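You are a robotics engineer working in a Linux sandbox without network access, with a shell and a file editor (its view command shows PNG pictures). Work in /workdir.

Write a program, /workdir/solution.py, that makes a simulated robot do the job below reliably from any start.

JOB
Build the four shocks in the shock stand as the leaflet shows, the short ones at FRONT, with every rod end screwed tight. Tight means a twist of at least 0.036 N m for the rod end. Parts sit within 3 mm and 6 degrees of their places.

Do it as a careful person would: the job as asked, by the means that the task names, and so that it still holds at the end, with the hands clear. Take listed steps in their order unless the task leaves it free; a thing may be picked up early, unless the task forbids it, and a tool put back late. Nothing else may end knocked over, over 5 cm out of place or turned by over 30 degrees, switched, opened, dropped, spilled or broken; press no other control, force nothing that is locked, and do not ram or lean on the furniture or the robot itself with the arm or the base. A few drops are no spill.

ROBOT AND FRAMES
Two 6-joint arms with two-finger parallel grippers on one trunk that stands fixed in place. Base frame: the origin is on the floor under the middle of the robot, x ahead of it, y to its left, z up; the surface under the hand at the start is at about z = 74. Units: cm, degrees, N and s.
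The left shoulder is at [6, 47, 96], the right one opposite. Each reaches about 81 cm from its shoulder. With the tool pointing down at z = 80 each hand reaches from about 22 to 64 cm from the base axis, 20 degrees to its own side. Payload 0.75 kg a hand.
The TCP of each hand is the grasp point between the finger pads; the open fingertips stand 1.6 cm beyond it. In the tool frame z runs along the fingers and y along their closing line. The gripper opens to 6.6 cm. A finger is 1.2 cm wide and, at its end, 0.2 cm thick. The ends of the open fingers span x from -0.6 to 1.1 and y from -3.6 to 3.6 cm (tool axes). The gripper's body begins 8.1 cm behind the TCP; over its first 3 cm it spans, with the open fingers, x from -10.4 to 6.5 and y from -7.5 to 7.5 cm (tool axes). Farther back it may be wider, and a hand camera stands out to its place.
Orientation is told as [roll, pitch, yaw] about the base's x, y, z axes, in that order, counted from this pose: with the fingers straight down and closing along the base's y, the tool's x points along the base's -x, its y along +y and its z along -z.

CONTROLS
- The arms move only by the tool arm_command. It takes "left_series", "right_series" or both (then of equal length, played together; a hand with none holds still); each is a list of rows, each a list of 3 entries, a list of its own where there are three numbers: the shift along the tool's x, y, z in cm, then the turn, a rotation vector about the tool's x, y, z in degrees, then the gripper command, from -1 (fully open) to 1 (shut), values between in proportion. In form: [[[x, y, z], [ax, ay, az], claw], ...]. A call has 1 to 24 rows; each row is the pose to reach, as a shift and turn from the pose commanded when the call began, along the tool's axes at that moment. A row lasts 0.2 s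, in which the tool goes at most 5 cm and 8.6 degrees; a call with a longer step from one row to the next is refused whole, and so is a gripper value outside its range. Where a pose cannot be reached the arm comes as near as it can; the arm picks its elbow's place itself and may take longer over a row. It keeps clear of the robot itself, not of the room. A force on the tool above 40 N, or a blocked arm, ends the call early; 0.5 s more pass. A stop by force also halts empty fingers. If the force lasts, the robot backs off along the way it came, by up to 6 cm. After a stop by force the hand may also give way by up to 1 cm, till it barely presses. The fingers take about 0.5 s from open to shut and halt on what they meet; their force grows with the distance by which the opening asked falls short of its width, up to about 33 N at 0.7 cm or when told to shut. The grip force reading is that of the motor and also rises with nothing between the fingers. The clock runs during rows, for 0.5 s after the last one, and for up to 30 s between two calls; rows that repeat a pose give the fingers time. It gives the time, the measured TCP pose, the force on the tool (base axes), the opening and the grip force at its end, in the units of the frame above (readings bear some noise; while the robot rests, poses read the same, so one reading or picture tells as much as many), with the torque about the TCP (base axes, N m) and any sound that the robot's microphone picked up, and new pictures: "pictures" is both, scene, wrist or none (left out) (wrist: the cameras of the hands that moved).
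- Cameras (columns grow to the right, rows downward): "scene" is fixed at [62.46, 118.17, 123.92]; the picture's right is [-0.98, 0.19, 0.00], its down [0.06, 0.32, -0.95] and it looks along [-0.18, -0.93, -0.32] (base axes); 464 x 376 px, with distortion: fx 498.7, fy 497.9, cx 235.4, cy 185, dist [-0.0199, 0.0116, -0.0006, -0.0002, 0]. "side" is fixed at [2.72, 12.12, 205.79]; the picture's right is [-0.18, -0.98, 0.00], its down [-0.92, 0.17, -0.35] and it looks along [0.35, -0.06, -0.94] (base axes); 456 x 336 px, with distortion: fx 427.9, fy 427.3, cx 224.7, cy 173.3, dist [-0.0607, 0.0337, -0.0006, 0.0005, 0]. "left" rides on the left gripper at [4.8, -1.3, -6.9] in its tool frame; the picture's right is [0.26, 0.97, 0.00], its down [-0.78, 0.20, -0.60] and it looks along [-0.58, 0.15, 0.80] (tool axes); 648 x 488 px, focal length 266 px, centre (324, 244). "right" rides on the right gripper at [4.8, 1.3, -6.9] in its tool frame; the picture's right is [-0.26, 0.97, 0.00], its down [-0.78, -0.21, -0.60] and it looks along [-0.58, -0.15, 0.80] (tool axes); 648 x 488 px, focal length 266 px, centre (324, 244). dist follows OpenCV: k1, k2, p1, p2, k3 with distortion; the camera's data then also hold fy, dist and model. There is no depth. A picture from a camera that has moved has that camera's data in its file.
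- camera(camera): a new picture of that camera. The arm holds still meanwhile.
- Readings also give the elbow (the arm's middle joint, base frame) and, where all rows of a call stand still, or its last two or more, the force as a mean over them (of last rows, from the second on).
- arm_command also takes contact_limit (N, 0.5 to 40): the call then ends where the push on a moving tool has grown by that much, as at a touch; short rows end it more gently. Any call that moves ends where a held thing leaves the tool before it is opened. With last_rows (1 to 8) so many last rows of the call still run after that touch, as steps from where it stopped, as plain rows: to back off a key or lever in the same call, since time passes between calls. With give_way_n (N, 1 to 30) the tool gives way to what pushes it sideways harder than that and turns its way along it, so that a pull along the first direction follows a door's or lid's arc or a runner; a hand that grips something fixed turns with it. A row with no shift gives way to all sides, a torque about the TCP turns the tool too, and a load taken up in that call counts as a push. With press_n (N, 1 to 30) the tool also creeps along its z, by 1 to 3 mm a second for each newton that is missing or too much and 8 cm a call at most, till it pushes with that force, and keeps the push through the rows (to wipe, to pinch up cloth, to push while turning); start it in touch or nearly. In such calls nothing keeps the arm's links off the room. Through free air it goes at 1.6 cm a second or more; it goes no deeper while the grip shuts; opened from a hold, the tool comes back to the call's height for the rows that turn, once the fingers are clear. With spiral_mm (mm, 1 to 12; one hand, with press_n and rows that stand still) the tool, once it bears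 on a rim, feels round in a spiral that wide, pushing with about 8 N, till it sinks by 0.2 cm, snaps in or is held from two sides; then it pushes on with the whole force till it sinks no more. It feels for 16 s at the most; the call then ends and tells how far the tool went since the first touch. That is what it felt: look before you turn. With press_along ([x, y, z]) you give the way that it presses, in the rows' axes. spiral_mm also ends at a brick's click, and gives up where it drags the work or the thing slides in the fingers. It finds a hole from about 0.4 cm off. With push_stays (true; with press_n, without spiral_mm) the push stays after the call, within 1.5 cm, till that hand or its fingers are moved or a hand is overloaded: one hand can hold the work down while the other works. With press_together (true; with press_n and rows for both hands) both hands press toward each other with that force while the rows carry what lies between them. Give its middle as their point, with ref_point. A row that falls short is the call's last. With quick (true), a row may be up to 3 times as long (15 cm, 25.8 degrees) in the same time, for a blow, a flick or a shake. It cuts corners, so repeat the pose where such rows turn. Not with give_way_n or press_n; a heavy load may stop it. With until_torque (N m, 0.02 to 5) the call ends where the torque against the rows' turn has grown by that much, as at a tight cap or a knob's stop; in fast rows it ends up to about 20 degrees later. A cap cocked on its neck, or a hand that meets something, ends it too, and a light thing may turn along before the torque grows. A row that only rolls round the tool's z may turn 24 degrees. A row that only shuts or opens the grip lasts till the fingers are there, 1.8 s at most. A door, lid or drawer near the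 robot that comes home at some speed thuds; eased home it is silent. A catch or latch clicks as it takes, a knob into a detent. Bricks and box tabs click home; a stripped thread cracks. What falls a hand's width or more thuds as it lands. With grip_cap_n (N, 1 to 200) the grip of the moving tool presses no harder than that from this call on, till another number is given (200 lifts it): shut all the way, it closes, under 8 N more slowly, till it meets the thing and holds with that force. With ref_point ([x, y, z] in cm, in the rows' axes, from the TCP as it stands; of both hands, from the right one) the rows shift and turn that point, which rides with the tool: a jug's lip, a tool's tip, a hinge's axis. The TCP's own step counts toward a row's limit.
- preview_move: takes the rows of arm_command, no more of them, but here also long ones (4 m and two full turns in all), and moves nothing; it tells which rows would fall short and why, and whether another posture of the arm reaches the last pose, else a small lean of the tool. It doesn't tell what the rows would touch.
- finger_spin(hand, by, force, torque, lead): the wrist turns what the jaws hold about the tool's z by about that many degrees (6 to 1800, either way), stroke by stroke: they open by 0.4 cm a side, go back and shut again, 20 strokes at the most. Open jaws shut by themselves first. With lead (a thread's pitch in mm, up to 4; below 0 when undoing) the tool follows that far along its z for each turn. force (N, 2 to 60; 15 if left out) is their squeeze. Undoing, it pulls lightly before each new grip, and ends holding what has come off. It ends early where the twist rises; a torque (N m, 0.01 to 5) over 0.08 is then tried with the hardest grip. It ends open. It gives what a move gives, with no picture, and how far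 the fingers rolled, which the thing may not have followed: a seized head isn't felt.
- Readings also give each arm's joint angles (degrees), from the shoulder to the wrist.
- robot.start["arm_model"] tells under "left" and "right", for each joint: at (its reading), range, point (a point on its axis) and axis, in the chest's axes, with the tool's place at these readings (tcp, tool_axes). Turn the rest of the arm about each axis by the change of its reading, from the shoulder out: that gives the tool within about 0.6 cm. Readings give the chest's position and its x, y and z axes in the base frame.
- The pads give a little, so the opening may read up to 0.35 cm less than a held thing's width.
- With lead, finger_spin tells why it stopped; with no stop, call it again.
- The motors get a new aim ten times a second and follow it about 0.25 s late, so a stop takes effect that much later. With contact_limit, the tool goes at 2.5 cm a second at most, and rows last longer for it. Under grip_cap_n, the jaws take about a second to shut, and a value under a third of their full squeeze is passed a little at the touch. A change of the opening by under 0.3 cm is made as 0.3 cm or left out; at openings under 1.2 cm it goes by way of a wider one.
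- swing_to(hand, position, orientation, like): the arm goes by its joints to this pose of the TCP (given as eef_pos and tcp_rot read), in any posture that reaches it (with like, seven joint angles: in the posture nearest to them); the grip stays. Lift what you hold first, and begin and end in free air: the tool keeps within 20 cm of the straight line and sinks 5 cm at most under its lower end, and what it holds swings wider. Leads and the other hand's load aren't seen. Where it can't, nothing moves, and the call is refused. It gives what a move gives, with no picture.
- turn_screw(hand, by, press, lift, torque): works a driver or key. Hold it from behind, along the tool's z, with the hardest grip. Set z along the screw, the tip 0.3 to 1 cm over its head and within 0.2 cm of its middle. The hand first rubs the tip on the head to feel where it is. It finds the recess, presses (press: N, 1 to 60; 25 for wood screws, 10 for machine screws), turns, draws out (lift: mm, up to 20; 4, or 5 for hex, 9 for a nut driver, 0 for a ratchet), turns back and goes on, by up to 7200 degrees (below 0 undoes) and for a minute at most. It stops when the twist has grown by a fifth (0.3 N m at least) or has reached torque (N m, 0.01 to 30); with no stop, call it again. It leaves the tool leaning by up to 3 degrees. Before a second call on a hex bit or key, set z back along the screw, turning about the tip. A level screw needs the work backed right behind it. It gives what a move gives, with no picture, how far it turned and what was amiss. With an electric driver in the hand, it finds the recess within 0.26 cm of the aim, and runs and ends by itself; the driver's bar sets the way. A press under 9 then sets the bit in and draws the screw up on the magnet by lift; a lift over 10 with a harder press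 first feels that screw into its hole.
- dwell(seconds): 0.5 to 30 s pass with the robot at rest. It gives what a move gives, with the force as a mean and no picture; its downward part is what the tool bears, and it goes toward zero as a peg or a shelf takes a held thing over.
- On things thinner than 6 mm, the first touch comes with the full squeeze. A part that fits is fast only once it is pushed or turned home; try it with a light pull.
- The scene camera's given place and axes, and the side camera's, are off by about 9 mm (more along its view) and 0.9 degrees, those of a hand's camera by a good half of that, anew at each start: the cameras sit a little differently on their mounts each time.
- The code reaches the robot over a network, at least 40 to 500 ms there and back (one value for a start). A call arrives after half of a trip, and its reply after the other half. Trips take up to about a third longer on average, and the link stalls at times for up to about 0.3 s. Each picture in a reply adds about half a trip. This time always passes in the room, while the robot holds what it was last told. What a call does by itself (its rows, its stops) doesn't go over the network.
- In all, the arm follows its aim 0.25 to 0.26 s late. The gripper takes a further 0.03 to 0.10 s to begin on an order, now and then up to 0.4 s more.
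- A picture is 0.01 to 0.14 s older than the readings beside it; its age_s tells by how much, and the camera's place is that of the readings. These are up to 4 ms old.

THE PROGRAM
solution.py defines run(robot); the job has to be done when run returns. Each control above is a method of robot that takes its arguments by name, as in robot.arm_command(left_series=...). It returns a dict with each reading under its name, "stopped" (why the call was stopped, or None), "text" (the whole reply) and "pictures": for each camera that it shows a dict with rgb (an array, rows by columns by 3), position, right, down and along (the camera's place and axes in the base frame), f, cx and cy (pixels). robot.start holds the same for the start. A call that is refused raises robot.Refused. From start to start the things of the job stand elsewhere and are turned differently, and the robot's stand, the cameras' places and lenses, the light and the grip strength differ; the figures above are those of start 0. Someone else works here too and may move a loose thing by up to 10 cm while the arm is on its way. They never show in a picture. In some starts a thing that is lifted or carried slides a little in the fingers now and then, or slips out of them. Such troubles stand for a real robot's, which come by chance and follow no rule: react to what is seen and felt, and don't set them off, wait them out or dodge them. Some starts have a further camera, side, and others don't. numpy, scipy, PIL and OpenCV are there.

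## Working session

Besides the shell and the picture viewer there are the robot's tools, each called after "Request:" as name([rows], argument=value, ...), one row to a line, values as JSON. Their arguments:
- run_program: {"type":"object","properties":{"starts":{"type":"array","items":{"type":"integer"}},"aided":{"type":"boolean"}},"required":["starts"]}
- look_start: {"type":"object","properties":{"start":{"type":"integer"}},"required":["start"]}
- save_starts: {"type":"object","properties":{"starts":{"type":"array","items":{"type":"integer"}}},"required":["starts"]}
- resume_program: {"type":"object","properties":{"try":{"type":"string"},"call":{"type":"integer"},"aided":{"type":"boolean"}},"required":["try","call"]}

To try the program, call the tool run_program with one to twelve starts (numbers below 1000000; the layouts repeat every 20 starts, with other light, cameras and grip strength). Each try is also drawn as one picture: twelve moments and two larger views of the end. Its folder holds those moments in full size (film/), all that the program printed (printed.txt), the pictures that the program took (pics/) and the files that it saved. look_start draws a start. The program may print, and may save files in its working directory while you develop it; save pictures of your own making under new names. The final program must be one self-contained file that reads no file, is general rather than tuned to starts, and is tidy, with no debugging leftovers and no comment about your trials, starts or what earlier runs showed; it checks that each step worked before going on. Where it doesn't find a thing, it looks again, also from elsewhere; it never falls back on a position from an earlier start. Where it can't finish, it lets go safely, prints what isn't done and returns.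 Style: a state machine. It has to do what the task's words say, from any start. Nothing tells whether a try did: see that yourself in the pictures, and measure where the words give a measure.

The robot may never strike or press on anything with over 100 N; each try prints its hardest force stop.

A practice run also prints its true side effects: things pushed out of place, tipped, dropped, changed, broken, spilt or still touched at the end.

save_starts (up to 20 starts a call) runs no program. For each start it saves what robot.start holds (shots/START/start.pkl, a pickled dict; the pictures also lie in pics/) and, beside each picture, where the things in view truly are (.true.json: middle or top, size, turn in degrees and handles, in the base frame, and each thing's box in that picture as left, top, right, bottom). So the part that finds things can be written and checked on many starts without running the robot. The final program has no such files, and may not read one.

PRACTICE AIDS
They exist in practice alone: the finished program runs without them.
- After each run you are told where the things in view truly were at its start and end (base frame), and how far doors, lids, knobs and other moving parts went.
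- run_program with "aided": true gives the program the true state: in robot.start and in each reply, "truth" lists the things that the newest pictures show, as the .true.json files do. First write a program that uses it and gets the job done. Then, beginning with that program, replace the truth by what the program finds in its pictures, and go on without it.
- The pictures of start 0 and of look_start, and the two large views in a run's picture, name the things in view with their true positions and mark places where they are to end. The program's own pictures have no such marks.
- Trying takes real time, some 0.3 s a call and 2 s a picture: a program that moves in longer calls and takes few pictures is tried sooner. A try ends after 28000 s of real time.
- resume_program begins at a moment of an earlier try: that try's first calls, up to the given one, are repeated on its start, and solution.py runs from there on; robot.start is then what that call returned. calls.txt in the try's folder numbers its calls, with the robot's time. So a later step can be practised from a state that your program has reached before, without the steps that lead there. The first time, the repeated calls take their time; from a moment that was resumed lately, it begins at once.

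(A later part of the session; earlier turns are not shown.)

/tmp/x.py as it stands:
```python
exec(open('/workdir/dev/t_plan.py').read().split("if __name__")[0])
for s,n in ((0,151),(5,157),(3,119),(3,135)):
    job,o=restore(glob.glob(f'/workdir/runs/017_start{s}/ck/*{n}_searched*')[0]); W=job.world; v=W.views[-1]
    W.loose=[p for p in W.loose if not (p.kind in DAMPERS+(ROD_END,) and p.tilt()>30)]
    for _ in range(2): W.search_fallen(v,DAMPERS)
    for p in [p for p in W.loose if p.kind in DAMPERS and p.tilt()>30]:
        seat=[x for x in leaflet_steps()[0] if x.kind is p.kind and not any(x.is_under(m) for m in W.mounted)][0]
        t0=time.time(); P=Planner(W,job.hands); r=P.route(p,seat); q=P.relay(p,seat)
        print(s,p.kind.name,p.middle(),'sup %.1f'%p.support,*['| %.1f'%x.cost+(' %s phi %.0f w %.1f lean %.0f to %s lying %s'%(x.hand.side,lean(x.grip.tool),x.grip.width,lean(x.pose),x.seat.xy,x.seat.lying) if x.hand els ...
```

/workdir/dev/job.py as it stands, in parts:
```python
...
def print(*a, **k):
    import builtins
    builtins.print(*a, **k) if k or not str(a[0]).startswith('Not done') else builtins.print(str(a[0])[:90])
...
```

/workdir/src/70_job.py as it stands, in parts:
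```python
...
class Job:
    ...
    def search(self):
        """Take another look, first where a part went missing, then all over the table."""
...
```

```bash
cd /workdir && for s in 111 108 116 118; do echo "-- $s"; grep -E "DROP|SETBACK|ROUTE.*damper|examine.*damper|loose" runs/024_start$s/log.txt | grep -v "yaw 90 tilt 0" | cut -c1-230; done
```

```text
-- 111
[47 85] ROUTE left long damper [ 6.48 23.52 81.33] -> [ 0.  -2.4] the long damper of shock 3 cost 2.7 lean 45 cpu 4.2
[49 99]    examine True long damper [ 6.46 23.52 81.34] yaw 1 tilt 0.3 [0.47 0.87] ['long damper [ 6.5 23.5 81.2] y-80.0 t0']
[59 126] DROP long damper at [-7.86 14.65 78.95]
[61 127] SETBACK injected drop
[61 127] SETBACK a long damper slipped from the fingers
[64 132]    loose ['long damper [ 6.5  12.5  81.29] t0 y160 s7.2', 'short damper [ 6.45 29.   80.54] t0 y171 s3.0'] TRUE ['long damper [-3.2 11.9 76.8] y-117.0 t82']
[66 139]    loose ['long damper [ 6.5  12.5  81.29] t0 y160 s7.2', 'short damper [ 6.45 29.   80.54] t0 y171 s3.0', 'long damper [-3.23 11.91 76.95] t87 y-27 s0.8'] TRUE ['long damper [-3.2 11.9 76.8] y-117.0 t82']
[66 139] ROUTE left short damper [ 6.5  18.   80.44] -> [0.  2.4] the short damper of shock 2 cost 1.7 lean 35 cpu 13.2
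[68 159]    examine True short damper [ 6.51 18.   80.45] yaw 90 tilt 1.2 [0.65 0.82] ['short damper [ 6.5 18.  80.4] y-90.0 t0']
[91 190] ROUTE right long damper [-3.23 11.91 76.98] -> [  0. -20.] None cost 38.4 lean -120 cpu 7.0
[95 210]    examine False long damper [-3.23 11.88 76.84] yaw 35 tilt 82.3 [0.94 0.5 ] ['long damper [-3.2 11.9 76.8] y-117.0 t82']
[95 210] SETBACK a long damper is not where it was
[95 210] ROUTE right long damper [-3.23 11.88 76.84] -> [  0. -24.] None cost 36.7 lean 115 cpu 7.2
[98 229]    examine True long damper [-3.23 11.88 76.82] yaw 43 tilt 81.3 [1.   0.54] ['long damper [-3.2 11.9 76.8] y-117.0 t82']
[98 229] SETBACK a long damper cannot be taken as planned
[98 229] ROUTE right long damper [-3.23 11.88 76.82] -> [  0. -20.] None cost 43.3 lean -95 cpu 7.5
[101 249]    examine True long damper [-3.22 11.87 76.81] yaw 50 tilt 82.0 [0.89 0.61] ['long damper [-3.2 11.9 76.8] y-117.0 t82']
[115 277] ROUTE right long damper [ -0.03 -20.07  76.07] -> [ 6.5 18. ] None cost 20.9 lean -75 cpu 8.3
[117 289]    examine True long damper [ -0.05 -20.08  76.07] yaw 29 tilt 91.1 [0.74 0.52] ['long damper [  0. -20.  76.] y118.0 t92']
[137 327] ROUTE left short damper [ 6.48 29.01 80.51] -> [0.  7.2] the short damper of shock 1 cost 2.9 lean 20 cpu 2.4
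[139 334]    examine True short damper [ 6.49 29.03 80.49] yaw 15 tilt 0.3 [1.  0.7] ['short damper [ 6.5 29.  80.4] y-65.0 t0']
[166 388] ROUTE left long damper [ 6.5  12.5  81.28] -> [ 0.  -2.4] the long damper of shock 3 cost 3.6 lean 45 cpu 2.4
[169 401]    examine True long damper [ 6.49 12.51 81.32] yaw -2 tilt 0.3 [0.49 0.84] ['long damper [ 6.5 12.5 81.2] y-110.0 t0']
[201 453] ROUTE left short damper [ 6.58 23.5  80.46] -> [0.  7.2] the short damper of shock 1 cost 2.3 lean 20 cpu 2.9
[204 464]    examine True short damper [ 6.58 23.48 80.47] yaw 34 tilt 0.8 [0.75 0.67] ['short damper [ 6.6 23.5 80.4] y36.0 t0']
[229 504] ROUTE left long damper [ 6.58 12.46 81.26] -> [ 0.  -2.4] the long damper of shock 3 cost 4.3 lean 45 cpu 1.8
[231 512]    examine True long damper [ 6.55 12.49 81.26] yaw 34 tilt 0.2 [0.48 0.69] ['long damper [ 6.6 12.5 81.2] y-146.0 t0']
[253 549] ROUTE left long damper [ 6.74 18.16 81.21] -> [ 0.  -7.2] the long damper of shock 4 cost 10.2 lean 50 cpu 0.8
[255 555]    examine False long damper [ 6.66 18.09 81.22] yaw -101 tilt 0.6 [0.4  0.38] ['long damper [ 6.7 18.1 81.2] y-83.0 t0']
[255 555] SETBACK a long damper is not where it was
[257 560]    loose [] TRUE []
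[257 560] ROUTE left long damper [ 6.63 18.08 81.2 ] -> [ 6.5 12.5] None cost 8.2 lean 20 cpu 3.6
[259 568]    examine True long damper [ 6.64 18.08 81.21] yaw 90 tilt 1.0 [0.77 0.76] ['long damper [ 6.7 18.1 81.2] y-83.0 t0']
[286 604] ROUTE right long damper [ 6.71 12.34 81.28] -> [ 0.  -7.2] the long damper of shock 4 cost 3.8 lean 35 cpu 0.3
[525 1034] SETBACK a cup sits badly in the fingers
-- 108
[46 92] ROUTE right short damper [ 6.52 18.01 80.45] -> [0.  2.4] the short damper of shock 2 cost 1.5 lean 30 cpu 5.3
[71 147] ROUTE right long damper [ 6.5  12.52 81.24] -> [ 0.  -7.2] the long damper of shock 4 cost 1.6 lean 25 cpu 3.2
[82 176] DROP long damper at [ 5.07  2.41 80.75]
[84 178] SETBACK injected drop
[84 178] SETBACK a long damper slipped from the fingers
[87 182]    loose ['rod end [-15.61 -10.74  74.6 ] t90 y-154 s0.7', 'long damper [ 6.48 23.53 81.37] t0 y-156 s3.8', 'long damper [ 6.38 -5.21 75.7 ] t92 y-91 s0.4'] TRUE ['long damper [ 6.2 -5.2 76. ] y180.0 t92']
[89 188]    loose ['rod end [-15.61 -10.74  74.6 ] t90 y-154 s0.7', 'long damper [ 6.48 23.53 81.37] t0 y-156 s3.8', 'long damper [ 6.35 -5.22 75.76] t92 y-91 s0.9'] TRUE ['long damper [ 6.2 -5.2 76. ] y180.0 t92']
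[89 188] ROUTE left short damper [ 6.47 29.03 80.42] -> [0.  7.2] the short damper of shock 1 cost 8.4 lean 55 cpu 7.0
[118 252] ROUTE right long damper [ 6.31 -5.21 75.87] -> [ 6.5 12.5] None cost 10.7 lean -40 cpu 5.8
[120 263]    examine True long damper [ 6.25 -5.18 76.04] yaw 154 tilt 91.9 [0.96 0.62] ['long damper [ 6.2 -5.2 76. ] y180.0 t92']
[148 336] ROUTE right long damper [ 6.46 12.54 81.26] -> [ 0.  -7.2] the long damper of shock 4 cost 1.9 lean 30 cpu 3.4
[151 350]    examine True long damper [ 6.38 12.57 81.26] yaw -114 tilt 0.7 [0.69 0.81] ['long damper [ 6.4 12.6 81.2] y-125.0 t0']
[173 385] ROUTE right short damper [ 6.57 17.98 80.46] -> [0.  7.2] the short damper of shock 1 cost 4.3 lean 30 cpu 1.5
[176 397]    examine True short damper [ 6.44 17.93 80.47] yaw 149 tilt 2.2 [0.75 0.83] ['short damper [ 6.5 18.  80.4] y-33.0 t0']
[196 429] ROUTE right long damper [ 6.49 23.55 81.36] -> [ 6.5 12.5] None cost 5.3 lean 45 cpu 2.0
[199 440]    examine True long damper [ 6.49 23.55 81.36] yaw -4 tilt 0.1 [0.5  0.79] ['long damper [ 6.5 23.5 81.2] y-80.0 t0']
[217 470] ROUTE right long damper [ 6.51 12.52 81.29] -> [ 0.  -2.4] the long damper of shock 3 cost 1.7 lean 30 cpu 0.1
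[219 474]    examine True long damper [ 6.47 12.53 81.3 ] yaw 62 tilt 0.4 [0.71 0.84] ['long damper [ 6.5 12.5 81.2] y-119.0 t0']
[452 934] SETBACK a cup sits badly in the fingers
[525 1073]    loose ['rod end [-15.61 -10.74  74.6 ] t90 y-154 s0.7'] TRUE []
[527 1078]    loose [] TRUE []
[531 1090]    loose [] TRUE []
[533 1094]    loose [] TRUE []
[535 1099]    loose [] TRUE []
[538 1107]    loose [] TRUE []
[540 1111]    loose [] TRUE []
[542 1117]    loose [] TRUE []
-- 116
[49 104] ROUTE left short damper [ 6.53 17.99 80.44] -> [0.  7.2] the short damper of shock 1 cost 1.8 lean 20 cpu 4.4
[74 160] ROUTE left short damper [ 6.47 29.01 80.51] -> [0.  2.4] the short damper of shock 2 cost 3.3 lean 30 cpu 3.1
[86 197] DROP short damper at [-4.63 22.8  80.5 ]
[88 200] SETBACK injected drop
[88 200] SETBACK a short damper slipped from the fingers
[91 205]    loose ['cup [-15.62  33.67  74.73] t24 y66 s0.5', 'long damper [ 6.5  12.49 81.27] t0 y158 s6.0', 'long damper [ 6.48 23.51 81.3 ] t0 y-162 s3.6'] TRUE ['short damper [-4.2 15.8 76. ] y8.0 t93']
[93 213]    loose ['cup [-15.62  33.67  74.73] t24 y66 s0.5', 'long damper [ 6.5  12.49 81.29] t0 y155 s6.3', 'long damper [ 6.48 23.51 81.29] t0 y-166 s4.5', 'short damper [-4.2  15.83 76.18] t94 y-84 s0.9'] TRUE ['short damper [
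[93 213] ROUTE left short damper [-4.2  15.83 76.18] -> [ 6.5 29. ] None cost 16.7 lean 80 cpu 6.3
[95 227]    examine True short damper [-4.17 15.8  76.05] yaw 58 tilt 92.1 [1.   0.68] ['short damper [-4.2 15.8 76. ] y8.0 t93']
[112 265] ROUTE left short damper [ 6.44 28.96 80.51] -> [0.  2.4] the short damper of shock 2 cost 2.1 lean 30 cpu 3.5
[117 288]    examine True short damper [ 6.39 28.94 80.51] yaw -29 tilt 1.0 [0.78 0.93] ['short damper [ 6.4 29.  80.4] y-40.0 t0']
[141 331] ROUTE left long damper [ 6.48 23.51 81.3 ] -> [ 0.  -7.2] the long damper of shock 4 cost 4.5 lean 55 cpu 1.6
[143 340]    examine True long damper [ 6.48 23.51 81.3 ] yaw -13 tilt 0.2 [0.41 0.91] ['long damper [ 6.5 23.5 81.2] y-80.0 t0']
[169 405] ROUTE left long damper [ 6.5  12.49 81.29] -> [ 0.  -2.4] the long damper of shock 3 cost 6.2 lean 40 cpu 1.6
[173 418]    examine True long damper [ 6.5  12.48 81.26] yaw 8 tilt 0.3 [0.53 0.72] ['long damper [ 6.5 12.5 81.2] y-110.0 t0']
[199 466] ROUTE left long damper [ 6.57 18.13 81.28] -> [ 0.  -7.2] the long damper of shock 4 cost 7.3 lean 50 cpu 0.6
[202 477]    examine True long damper [ 6.44 18.06 81.28] yaw -4 tilt 0.9 [0.38 0.92] ['long damper [ 6.6 18.2 81.2] y-166.0 t0']
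-- 118
[49 99] ROUTE left short damper [ 6.5  18.   80.44] -> [0.  7.2] the short damper of shock 1 cost 1.7 lean 15 cpu 5.8
[72 152] ROUTE left short damper [ 6.46 29.01 80.53] -> [0.  2.4] the short damper of shock 2 cost 3.3 lean 30 cpu 3.6
[75 164]    examine True short damper [ 6.53 29.03 80.47] yaw -1 tilt 0.3 [0.78 0.83] ['short damper [ 6.5 29.  80.4] y-65.0 t0']
[82 186] DROP short damper at [-4.23 22.95 80.24]
[84 189] SETBACK injected drop
[84 189] SETBACK a short damper slipped from the fingers
[87 194]    loose ['long damper [ 6.5  12.5  81.28] t0 y170 s6.6', 'long damper [ 6.52 23.51 81.28] t0 y-171 s5.1', 'short damper [-6.22 14.46 75.82] t91 y-103 s0.5'] TRUE ['short damper [-6.3 14.6 76. ] y-12.0 t93']
[89 201]    loose ['long damper [ 6.5  12.5  81.28] t0 y170 s6.6', 'long damper [ 6.52 23.51 81.27] t0 y-178 s5.9', 'short damper [-6.26 14.6  76.16] t95 y-103 s1.0'] TRUE ['short damper [-6.3 14.6 76. ] y-12.0 t93']
[89 201] ROUTE right short damper [-6.26 14.6  76.16] -> [ 6.5 18. ] None cost 12.1 lean 60 cpu 7.8
[92 220]    examine True short damper [-6.27 14.49 75.96] yaw 138 tilt 93.4 [0.78 0.79] ['short damper [-6.3 14.6 76. ] y-12.0 t93']
[92 220] SETBACK a short damper cannot be taken as planned
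[92 220] ROUTE left short damper [-6.27 14.49 75.96] -> [ 6.5 29. ] None cost 15.8 lean 75 cpu 7.7
[95 241]    examine True short damper [-6.26 14.51 75.98] yaw 152 tilt 93.9 [1.  0.7] ['short damper [-6.3 14.6 76. ] y-12.0 t93']
[113 278] ROUTE left short damper [ 6.41 29.01 80.42] -> [0.  2.4] the short damper of shock 2 cost 3.4 lean 30 cpu 4.0
[115 288]    examine True short damper [ 6.45 29.   80.42] yaw 6 tilt 1.4 [0.77 0.85] ['short damper [ 6.4 29.  80.4] y-7.0 t0']
[174 384] ROUTE left long damper [ 6.52 23.51 81.27] -> [ 0.  -7.2] the long damper of shock 4 cost 4.6 lean 50 cpu 1.8
[177 394]    examine True long damper [ 6.52 23.51 81.27] yaw -3 tilt 0.1 [0.46 0.9 ] ['long damper [ 6.5 23.5 81.2] y-80.0 t0']
[205 454] ROUTE left long damper [ 6.5  12.5  81.28] -> [ 0.  -2.4] the long damper of shock 3 cost 5.2 lean 40 cpu 2.0
[208 466]    examine True long damper [ 6.51 12.5  81.27] yaw 16 tilt 0.2 [0.59 0.77] ['long damper [ 6.5 12.5 81.2] y-110.0 t0']
[233 513] ROUTE left long damper [ 6.6  17.9  81.25] -> [ 0.  -7.2] the long damper of shock 4 cost 6.7 lean 50 cpu 0.6
[235 519]    examine True long damper [ 6.6  17.85 81.25] yaw 75 tilt 0.6 [0.43 0.65] ['long damper [ 6.6 17.9 81.2] y-115.0 t0']
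[478 1017] SETBACK a cup sits badly in the fingers
```

```bash
cd /workdir && cat > /tmp/cups.py <<'E'
import re,glob,sys
for r in sorted(glob.glob('/workdir/runs/0[12][0-9]_*/log.txt')):
    L=open(r).read().split('\n')
    for i,l in enumerate(L):
        m=re.search(r'ROUTE (\w+) cup \[(.*?)\].*lean (-?\d+)',l)
        if not m: continue
        S=[];op=None;ld=None;mv=None
        for x in L[i+1:i+40]:
            if 'ROUTE' in x: break
            if 'settled' in x and op is None: S.append(x)
            if 'opening' in x and op is None: op=x.split('->')[1].split()[:2]
            if ' load ' in x: ld=x; break
        if ld and S:
            t=re.search(r"spring cup \[[^\]]*\] y\S+ t(\d+)",ld)
            print(r[14:26],m.group(1)[0],m.group(2),'lean',m.group(3),re.search(r'\[[^\]]*\] \[[^\]]*\]$',S[-1]).group(0),op,ld.split('load')[1].split()[0],re.search(r'slid (\[.*?\])',ld).group(1),'t',t and t.group(1))
E
python3 /tmp/cups.py | grep -v "^01[0-7]" | cut -c1-170
```

```text
018_start42/ r  -6.93 -17.99  75.35 lean 10 [-0.07 -0.    0.07] [-0.07 -0.05  0.11] ['2.58', '33.5'] True [ 0.29  0.03 -0.32] t 0
018_start42/ r -12.25  10.15  75.34 lean 10 [ 0.06 -0.02  0.09] [ 0.12 -0.1   0.08] ['2.55', '32.7'] True [-0.02 -0.01  0.06] t 0
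018_start42/ r -10.23  -6.19  75.34 lean 10 [ 0.03 -0.01 -0.05] [-0.4   0.06  0.07] ['2.55', '33.0'] True [-0.19 -0.07  0.18] t 0
018_start42/ r -16.74  -1.49  74.99 lean -10 [ 0.03 -0.12 -0.01] [-0.16 -0.08 -0.57] ['2.51', '32.8'] True [ 0.04 -0.   -0.35] t 2
018_start43/ r -12.23   7.06  75.35 lean 10 [-0.11  0.04  0.02] [ 0.05  0.27 -0.14] ['2.53', '31.1'] True [-0.01  0.1   0.01] t 1
018_start43/ r  -5.83 -21.5   75.35 lean 5 [-0.02 -0.09  0.02] [-0.29  0.23  0.19] ['2.56', '30.5'] True [ 0.18  0.19 -0.44] t 0
018_start55/ l -13.05   2.73  75.35 lean 20 [-0.08  0.03  0.05] [ 0.22  0.05 -0.16] ['2.53', '33.2'] True [-0.05 -0.03 -0.05] t 0
018_start55/ r  -6.43 -16.89  75.35 lean 15 [-0.04 -0.05  0.02] [ 0.   -0.1   0.29] ['2.55', '32.5'] True [-0.   -0.04 -0.17] t 0
018_start55/ l -14.94  -5.98  75.35 lean 25 [-0.03 -0.02  0.07] [-0.19  0.08  0.01] ['2.53', '33.1'] True [ 0.   -0.05  0.02] t 0
018_start55/ r -15.42  11.74  75.35 lean 25 [ 0.    0.02 -0.05] [ 0.23 -0.22 -0.19] ['2.57', '33.1'] True [ 0.14 -0.1  -0.34] t 2
018_start55/ r  -8.33 -20.07  75.3  lean 15 [-0.04 -0.1  -0.01] [-0.43 -0.28  0.06] ['2.55', '33.0'] True [-0.15 -0.11 -0.08] t 1
018_start59/ r -15.24  -6.78  75.35 lean 10 [-0.03 -0.05  0.02] [0.15 0.15 0.07] ['2.55', '21.8'] True [ 0.04 -0.08  0.04] t 0
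018_start59/ r -13.54  -1.96  75.35 lean 10 [-0.    0.07  0.09] [ 0.32 -0.45  0.38] ['2.55', '22.5'] True [ 0.05 -0.05 -0.07] t 1
018_start59/ r -12.64   7.43  75.34 lean 10 [-0.03 -0.05  0.08] [ 0.07 -0.1  -0.04] ['2.55', '22.2'] True [-0.02 -0.02  0.02] t 0
018_start59/ r -11.54   2.95  75.35 lean 20 [-0.    0.11  0.09] [ 0.26  0.02 -0.12] ['2.55', '22.1'] True [ 0.07 -0.15 -0.06] t 0
019_start61/ l -14.94   4.06  75.35 lean 10 [-0.02 -0.03  0.1 ] [-0.36 -0.11  0.01] ['2.54', '23.3'] True [-0.14 -0.04  0.06] t 0
019_start61/ r -12.03  -1.66  75.35 lean 10 [ 0.08 -0.01  0.1 ] [-0.11 -0.22  0.05] ['2.55', '23.3'] True [-0.02  0.07  0.01] t 0
019_start61/ r  -6.63 -16.09  75.35 lean 10 [-0.    0.05  0.07] [ 0.2  -0.01  0.2 ] ['2.56', '23.0'] True [-0.01  0.04 -0.06] t 0
019_start61/ l -13.43 -10.08  75.35 lean 25 [0.03 0.01 0.04] [-0.62  0.   -0.06] ['2.59', '23.3'] True [-0.03 -0.03 -0.05] t 0
019_start64/ r  -3.54 -19.1   75.35 lean 10 [-0.05 -0.04  0.01] [-0.28  0.35  0.16] ['2.57', '33.0'] True [-0.03  0.17 -0.08] t 0
019_start64/ r -11.54   2.95  75.35 lean 20 [-0.05  0.07  0.04] [ 0.22  0.13 -0.1 ] ['2.57', '32.7'] True [ 0.12  0.09 -0.1 ] t 0
019_start64/ r -11.53  -8.68  75.34 lean 10 [-0.1  -0.09 -0.1 ] [-0.24  0.21 -0.25] ['2.54', '32.8'] True [-0.19  0.16 -0.16] t 0
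019_start64/ r -15.93  -6.77  75.35 lean 10 [-0.02 -0.06 -0.02] [-0.19  0.06  0.09] ['2.57', '33.0'] True [ 0.04  0.14 -0.14] t 2
019_start66/ r -14.75 -23.1   75.35 lean 5 [-0.09 -0.01 -0.06] [0.24 0.39 0.01] ['2.53', '32.8'] True [-0.07  0.07 -0.17] t 2
019_start66/ r  -1.44 -23.6   75.35 lean 10 [0.06 0.02 0.03] [0.27 0.18 0.11] ['2.53', '32.7'] True [ 0.04  0.04 -0.01] t 0
019_start66/ r -14.45  -6.8   75.35 lean 10 [-0.04  0.05 -0.01] [0.32 0.16 0.26] ['2.53', '33.3'] True [ 0.06  0.08 -0.05] t 0
019_start66/ r -15.45   7.87  75.35 lean 10 [0.1  0.11 0.08] [ 0.71 -0.52  0.23] ['2.52', '33.1'] True [0.09 0.11 0.03] t 0
019_start67/ r  -1.22 -18.1   75.35 lean 10 [-0.09  0.    0.07] [-0.01  0.02  0.03] ['2.58', '33.1'] True [ 0.01  0.09 -0.05] t 0
019_start67/ r -15.43  -4.27  75.35 lean 10 [-0.   -0.04 -0.01] [-0.09 -0.2   0.07] ['2.58', '33.1'] True [ 0.03  0.12 -0.08] t 0
019_start67/ r -15.23 -10.59  75.34 lean 10 [ 0.01 -0.02 -0.04] [-0.12 -0.27 -0.16] ['2.58', '32.7'] True [-0.01  0.07 -0.16] t 0
019_start67/ l -11.54   8.74  75.34 lean 20 [-0.09 -0.    0.06] [-0.08  0.08  0.06] ['2.58', '33.0'] True [-0.06 -0.    0.  ] t 0
021_start73/ r -15.83  -9.69  75.35 lean 10 [-0.03  0.04  0.08] [0.02 0.18 0.  ] ['2.58', '24.1'] True [-0.05 -0.08 -0.04] t 1
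021_start73/ r  -4.83 -15.29  75.35 lean 10 [-0.09  0.04 -0.05] [-0.08  0.15  0.1 ] ['2.58', '24.1'] True [-0.07 -0.07 -0.11] t 0
021_start73/ r -15.84 -20.2   75.35 lean 5 [-0.05 -0.06 -0.03] [-0.08 -0.02  0.24] ['2.55', '24.6'] True [ 0.05 -0.06 -0.15] t 1
021_start73/ l -15.83  15.87  75.35 lean 15 [0.08 0.01 0.09] [-0.28  0.02 -0.12] ['2.6', '23.9'] True [ 0.02 -0.09  0.08] t 0
021_start74/ r -14.72  -3.97  75.35 lean 10 [-0.05 -0.    0.03] [-0.01  0.01  0.31] ['2.58', '32.8'] True [-0.1  -0.1  -0.03] t 0
021_start74/ r -13.52  10.64  75.35 lean 20 [0.02 0.02 0.12] [ 0.28 -0.2   0.38] ['2.53', '33.2'] True [ 0.07 -0.12  0.03] t 1
021_start74/ r  -6.34 -13.89  75.35 lean 10 [-0.08 -0.07  0.05] [-0.1   0.14  0.1 ] ['2.53', '32.9'] True [-0.02 -0.09 -0.06] t 0
021_start74/ r -11.82 -10.48  75.35 lean 5 [-0.   -0.05  0.06] [-0.17 -0.01 -0.04] ['2.58', '32.7'] True [-0.06 -0.09 -0.09] t 0
021_start77/ r -11.54  -2.66  75.35 lean 10 [-0.02 -0.1   0.01] [-0.08  0.07  0.09] ['2.58', '25.4'] True [-0.02 -0.11 -0.11] t 0
021_start77/ l -14.02   4.86  75.35 lean 15 [-0.04  0.06  0.03] [0.17 0.27 0.08] ['2.6', '25.2'] True [-0.14 -0.03 -0.03] t 0
021_start77/ r -15.21 -24.    75.35 lean 0 [ 0.04 -0.06  0.01] [-0.2   0.05  0.05] ['2.58', '25.2'] True [ 0.08 -0.07 -0.06] t 0
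021_start77/ r -16.41  -2.61  75.24 lean -60 [-0.05 -0.13 -0.08] [-0.61  0.28  0.38] ['2.52', '24.6'] True [0.06 0.02 0.08] t 8
024_start108 r -15.23   8.28  75.35 lean 10 [-0.04 -0.02  0.03] [-0.02 -0.1   0.11] ['2.56', '27.0'] True [ 0.04  0.04 -0.11] t 0
024_start108 r -11.55   2.94  75.35 lean 10 [-0.04 -0.06  0.07] [-0.31  0.27  0.31] ['2.52', '26.3'] True [ 0.08 -0.    0.  ] t 0
024_start108 r  -6.53 -22.    75.35 lean 10 [-0.04  0.01 -0.07] [ 0.06 -0.15  0.02] ['2.56', '27.0'] True [-0.04 -0.01 -0.12] t 0
024_start108 r -15.44  -9.58  75.35 lean 5 [ 0.05 -0.03  0.04] [-0.32 -0.    0.43] ['2.6', '26.8'] True [ 0.03  0.04 -0.02] t 0
024_start108 r  7.28 -4.04 75.35 lean 0 [-0.   -0.03  0.01] [ 0.26 -0.34  0.03] ['2.56', '26.9'] True [-0.1   0.01 -0.05] t 0
024_start111 r -12.72   7.56  75.35 lean 10 [ 0.02 -0.02  0.02] [ 0.39 -0.12  0.16] ['2.52', '32.7'] True [ 0.04 -0.03 -0.07] t 0
024_start111 r -10.05  -7.38  75.35 lean 10 [-0.03 -0.07 -0.1 ] [-0.08  0.15  0.15] ['2.55', '32.8'] True [-0.07 -0.06 -0.19] t 0
024_start111 r -11.53  -2.84  75.34 lean 10 [-0.    0.07  0.05] [-0.3  -0.29 -0.05] ['2.58', '33.2'] True [ 0.09 -0.07 -0.09] t 0
024_start111 r -14.83   1.77  75.35 lean 5 [-0.04  0.04 -0.07] [-0.02  0.27 -0.05] ['2.55', '32.7'] True [-0.   -0.04 -0.16] t 0
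024_start111 r  7.1  -8.13 75.32 lean 25 [-0.08 -0.05  0.02] [ 0.38  0.24 -0.17] ['2.58', '32.7'] True [-0.05 -0.01 -0.05] t 0
024_start116 r -14.01  -5.36  75.35 lean 10 [-0.03 -0.08 -0.08] [-0.1  -0.07  0.08] ['2.52', '33.0'] True [ 0.02  0.17 -0.21] t 0
024_start116 r -15.51  10.45  75.35 lean 10 [-0.04  0.03 -0.12] [-0.02  0.45 -0.03] ['2.58', '33.2'] True [ 0.14  0.16 -0.19] t 0
024_start116 r -11.54   2.95  75.35 lean 20 [ 0.05 -0.   -0.08] [-0.08 -0.18  0.22] ['2.58', '33.6'] True [ 0.03  0.09 -0.13] t 0
024_start116 r  -6.03 -14.89  75.35 lean 10 [-0.07 -0.01 -0.02] [ 0.21 -0.2  -0.3 ] ['2.52', '32.9'] True [-0.05  0.12  0.05] t 0
024_start118 l -15.92  -1.27  75.35 lean 15 [ 0.04 -0.05  0.04] [-0.51 -0.29 -0.19] ['2.6', '23.2'] True [ 0.03 -0.13 -0.12] t 1
024_start118 r  -6.92 -23.49  75.35 lean 5 [-0.03  0.07  0.16] [-0.03  0.27 -0.19] ['2.57', '22.8'] True [ 0.05 -0.06  0.1 ] t 0
024_start118 r  -5.64 -15.08  75.35 lean 10 [-0.14 -0.06  0.11] [-0.21  0.4  -0.15] ['2.55', '22.9'] True [-0.14 -0.07  0.05] t 0
024_start118 r -15.53 -23.3   75.35 lean 0 [-0.03 -0.02  0.1 ] [-0.04  0.12 -0.17] ['2.55', '22.9'] True [-0.01 -0.06  0.05] t 1
024_start118 r  7.12 -8.1  75.36 lean 15 [-0.1  -0.06  0.01] [ 0.25  0.16 -0.  ] ['2.57', '23.2'] True [-0.17 -0.1   0.01] t 0
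```

```bash
cd /workdir && ls && wc -l src/* && cat build.py && ls runs | tail -8
```

```text
build.py
dev
old
pics
runs
shots
solution.py
src
start0
v
   352 src/10_core.py
   209 src/20_hand.py
   201 src/30_view.py
   346 src/40_parts.py
   217 src/50_world.py
   382 src/60_plan.py
   522 src/70_job.py
  2229 total
#!/usr/bin/env python3
"""build.py            -> final solution.py (src only)
   build.py dev/x.py.. -> src + dev/log.py + the given files"""
import sys, glob
files = sorted(glob.glob('/workdir/src/[0-9]*.py'))
extra = [a for a in sys.argv[1:] if a.endswith('.py')]
sets = [a for a in sys.argv[1:] if '=' in a]
text = ''.join(open(f).read() for f in files)
if len(sys.argv) > 1:
    text += '\n\n' + open('/workdir/dev/log.py').read() + '\n' + '\n'.join(sets) + '\n' + ''.join('\n' + open(f).read() for f in extra)
compile(text, 'solution.py', 'exec')
open('/workdir/solution.py', 'w').write(text)
print(len(text.splitlines()), 'lines')
023_start88
023_start89
023_start96
023_start98
024_start108
024_start111
024_start116
024_start118
```

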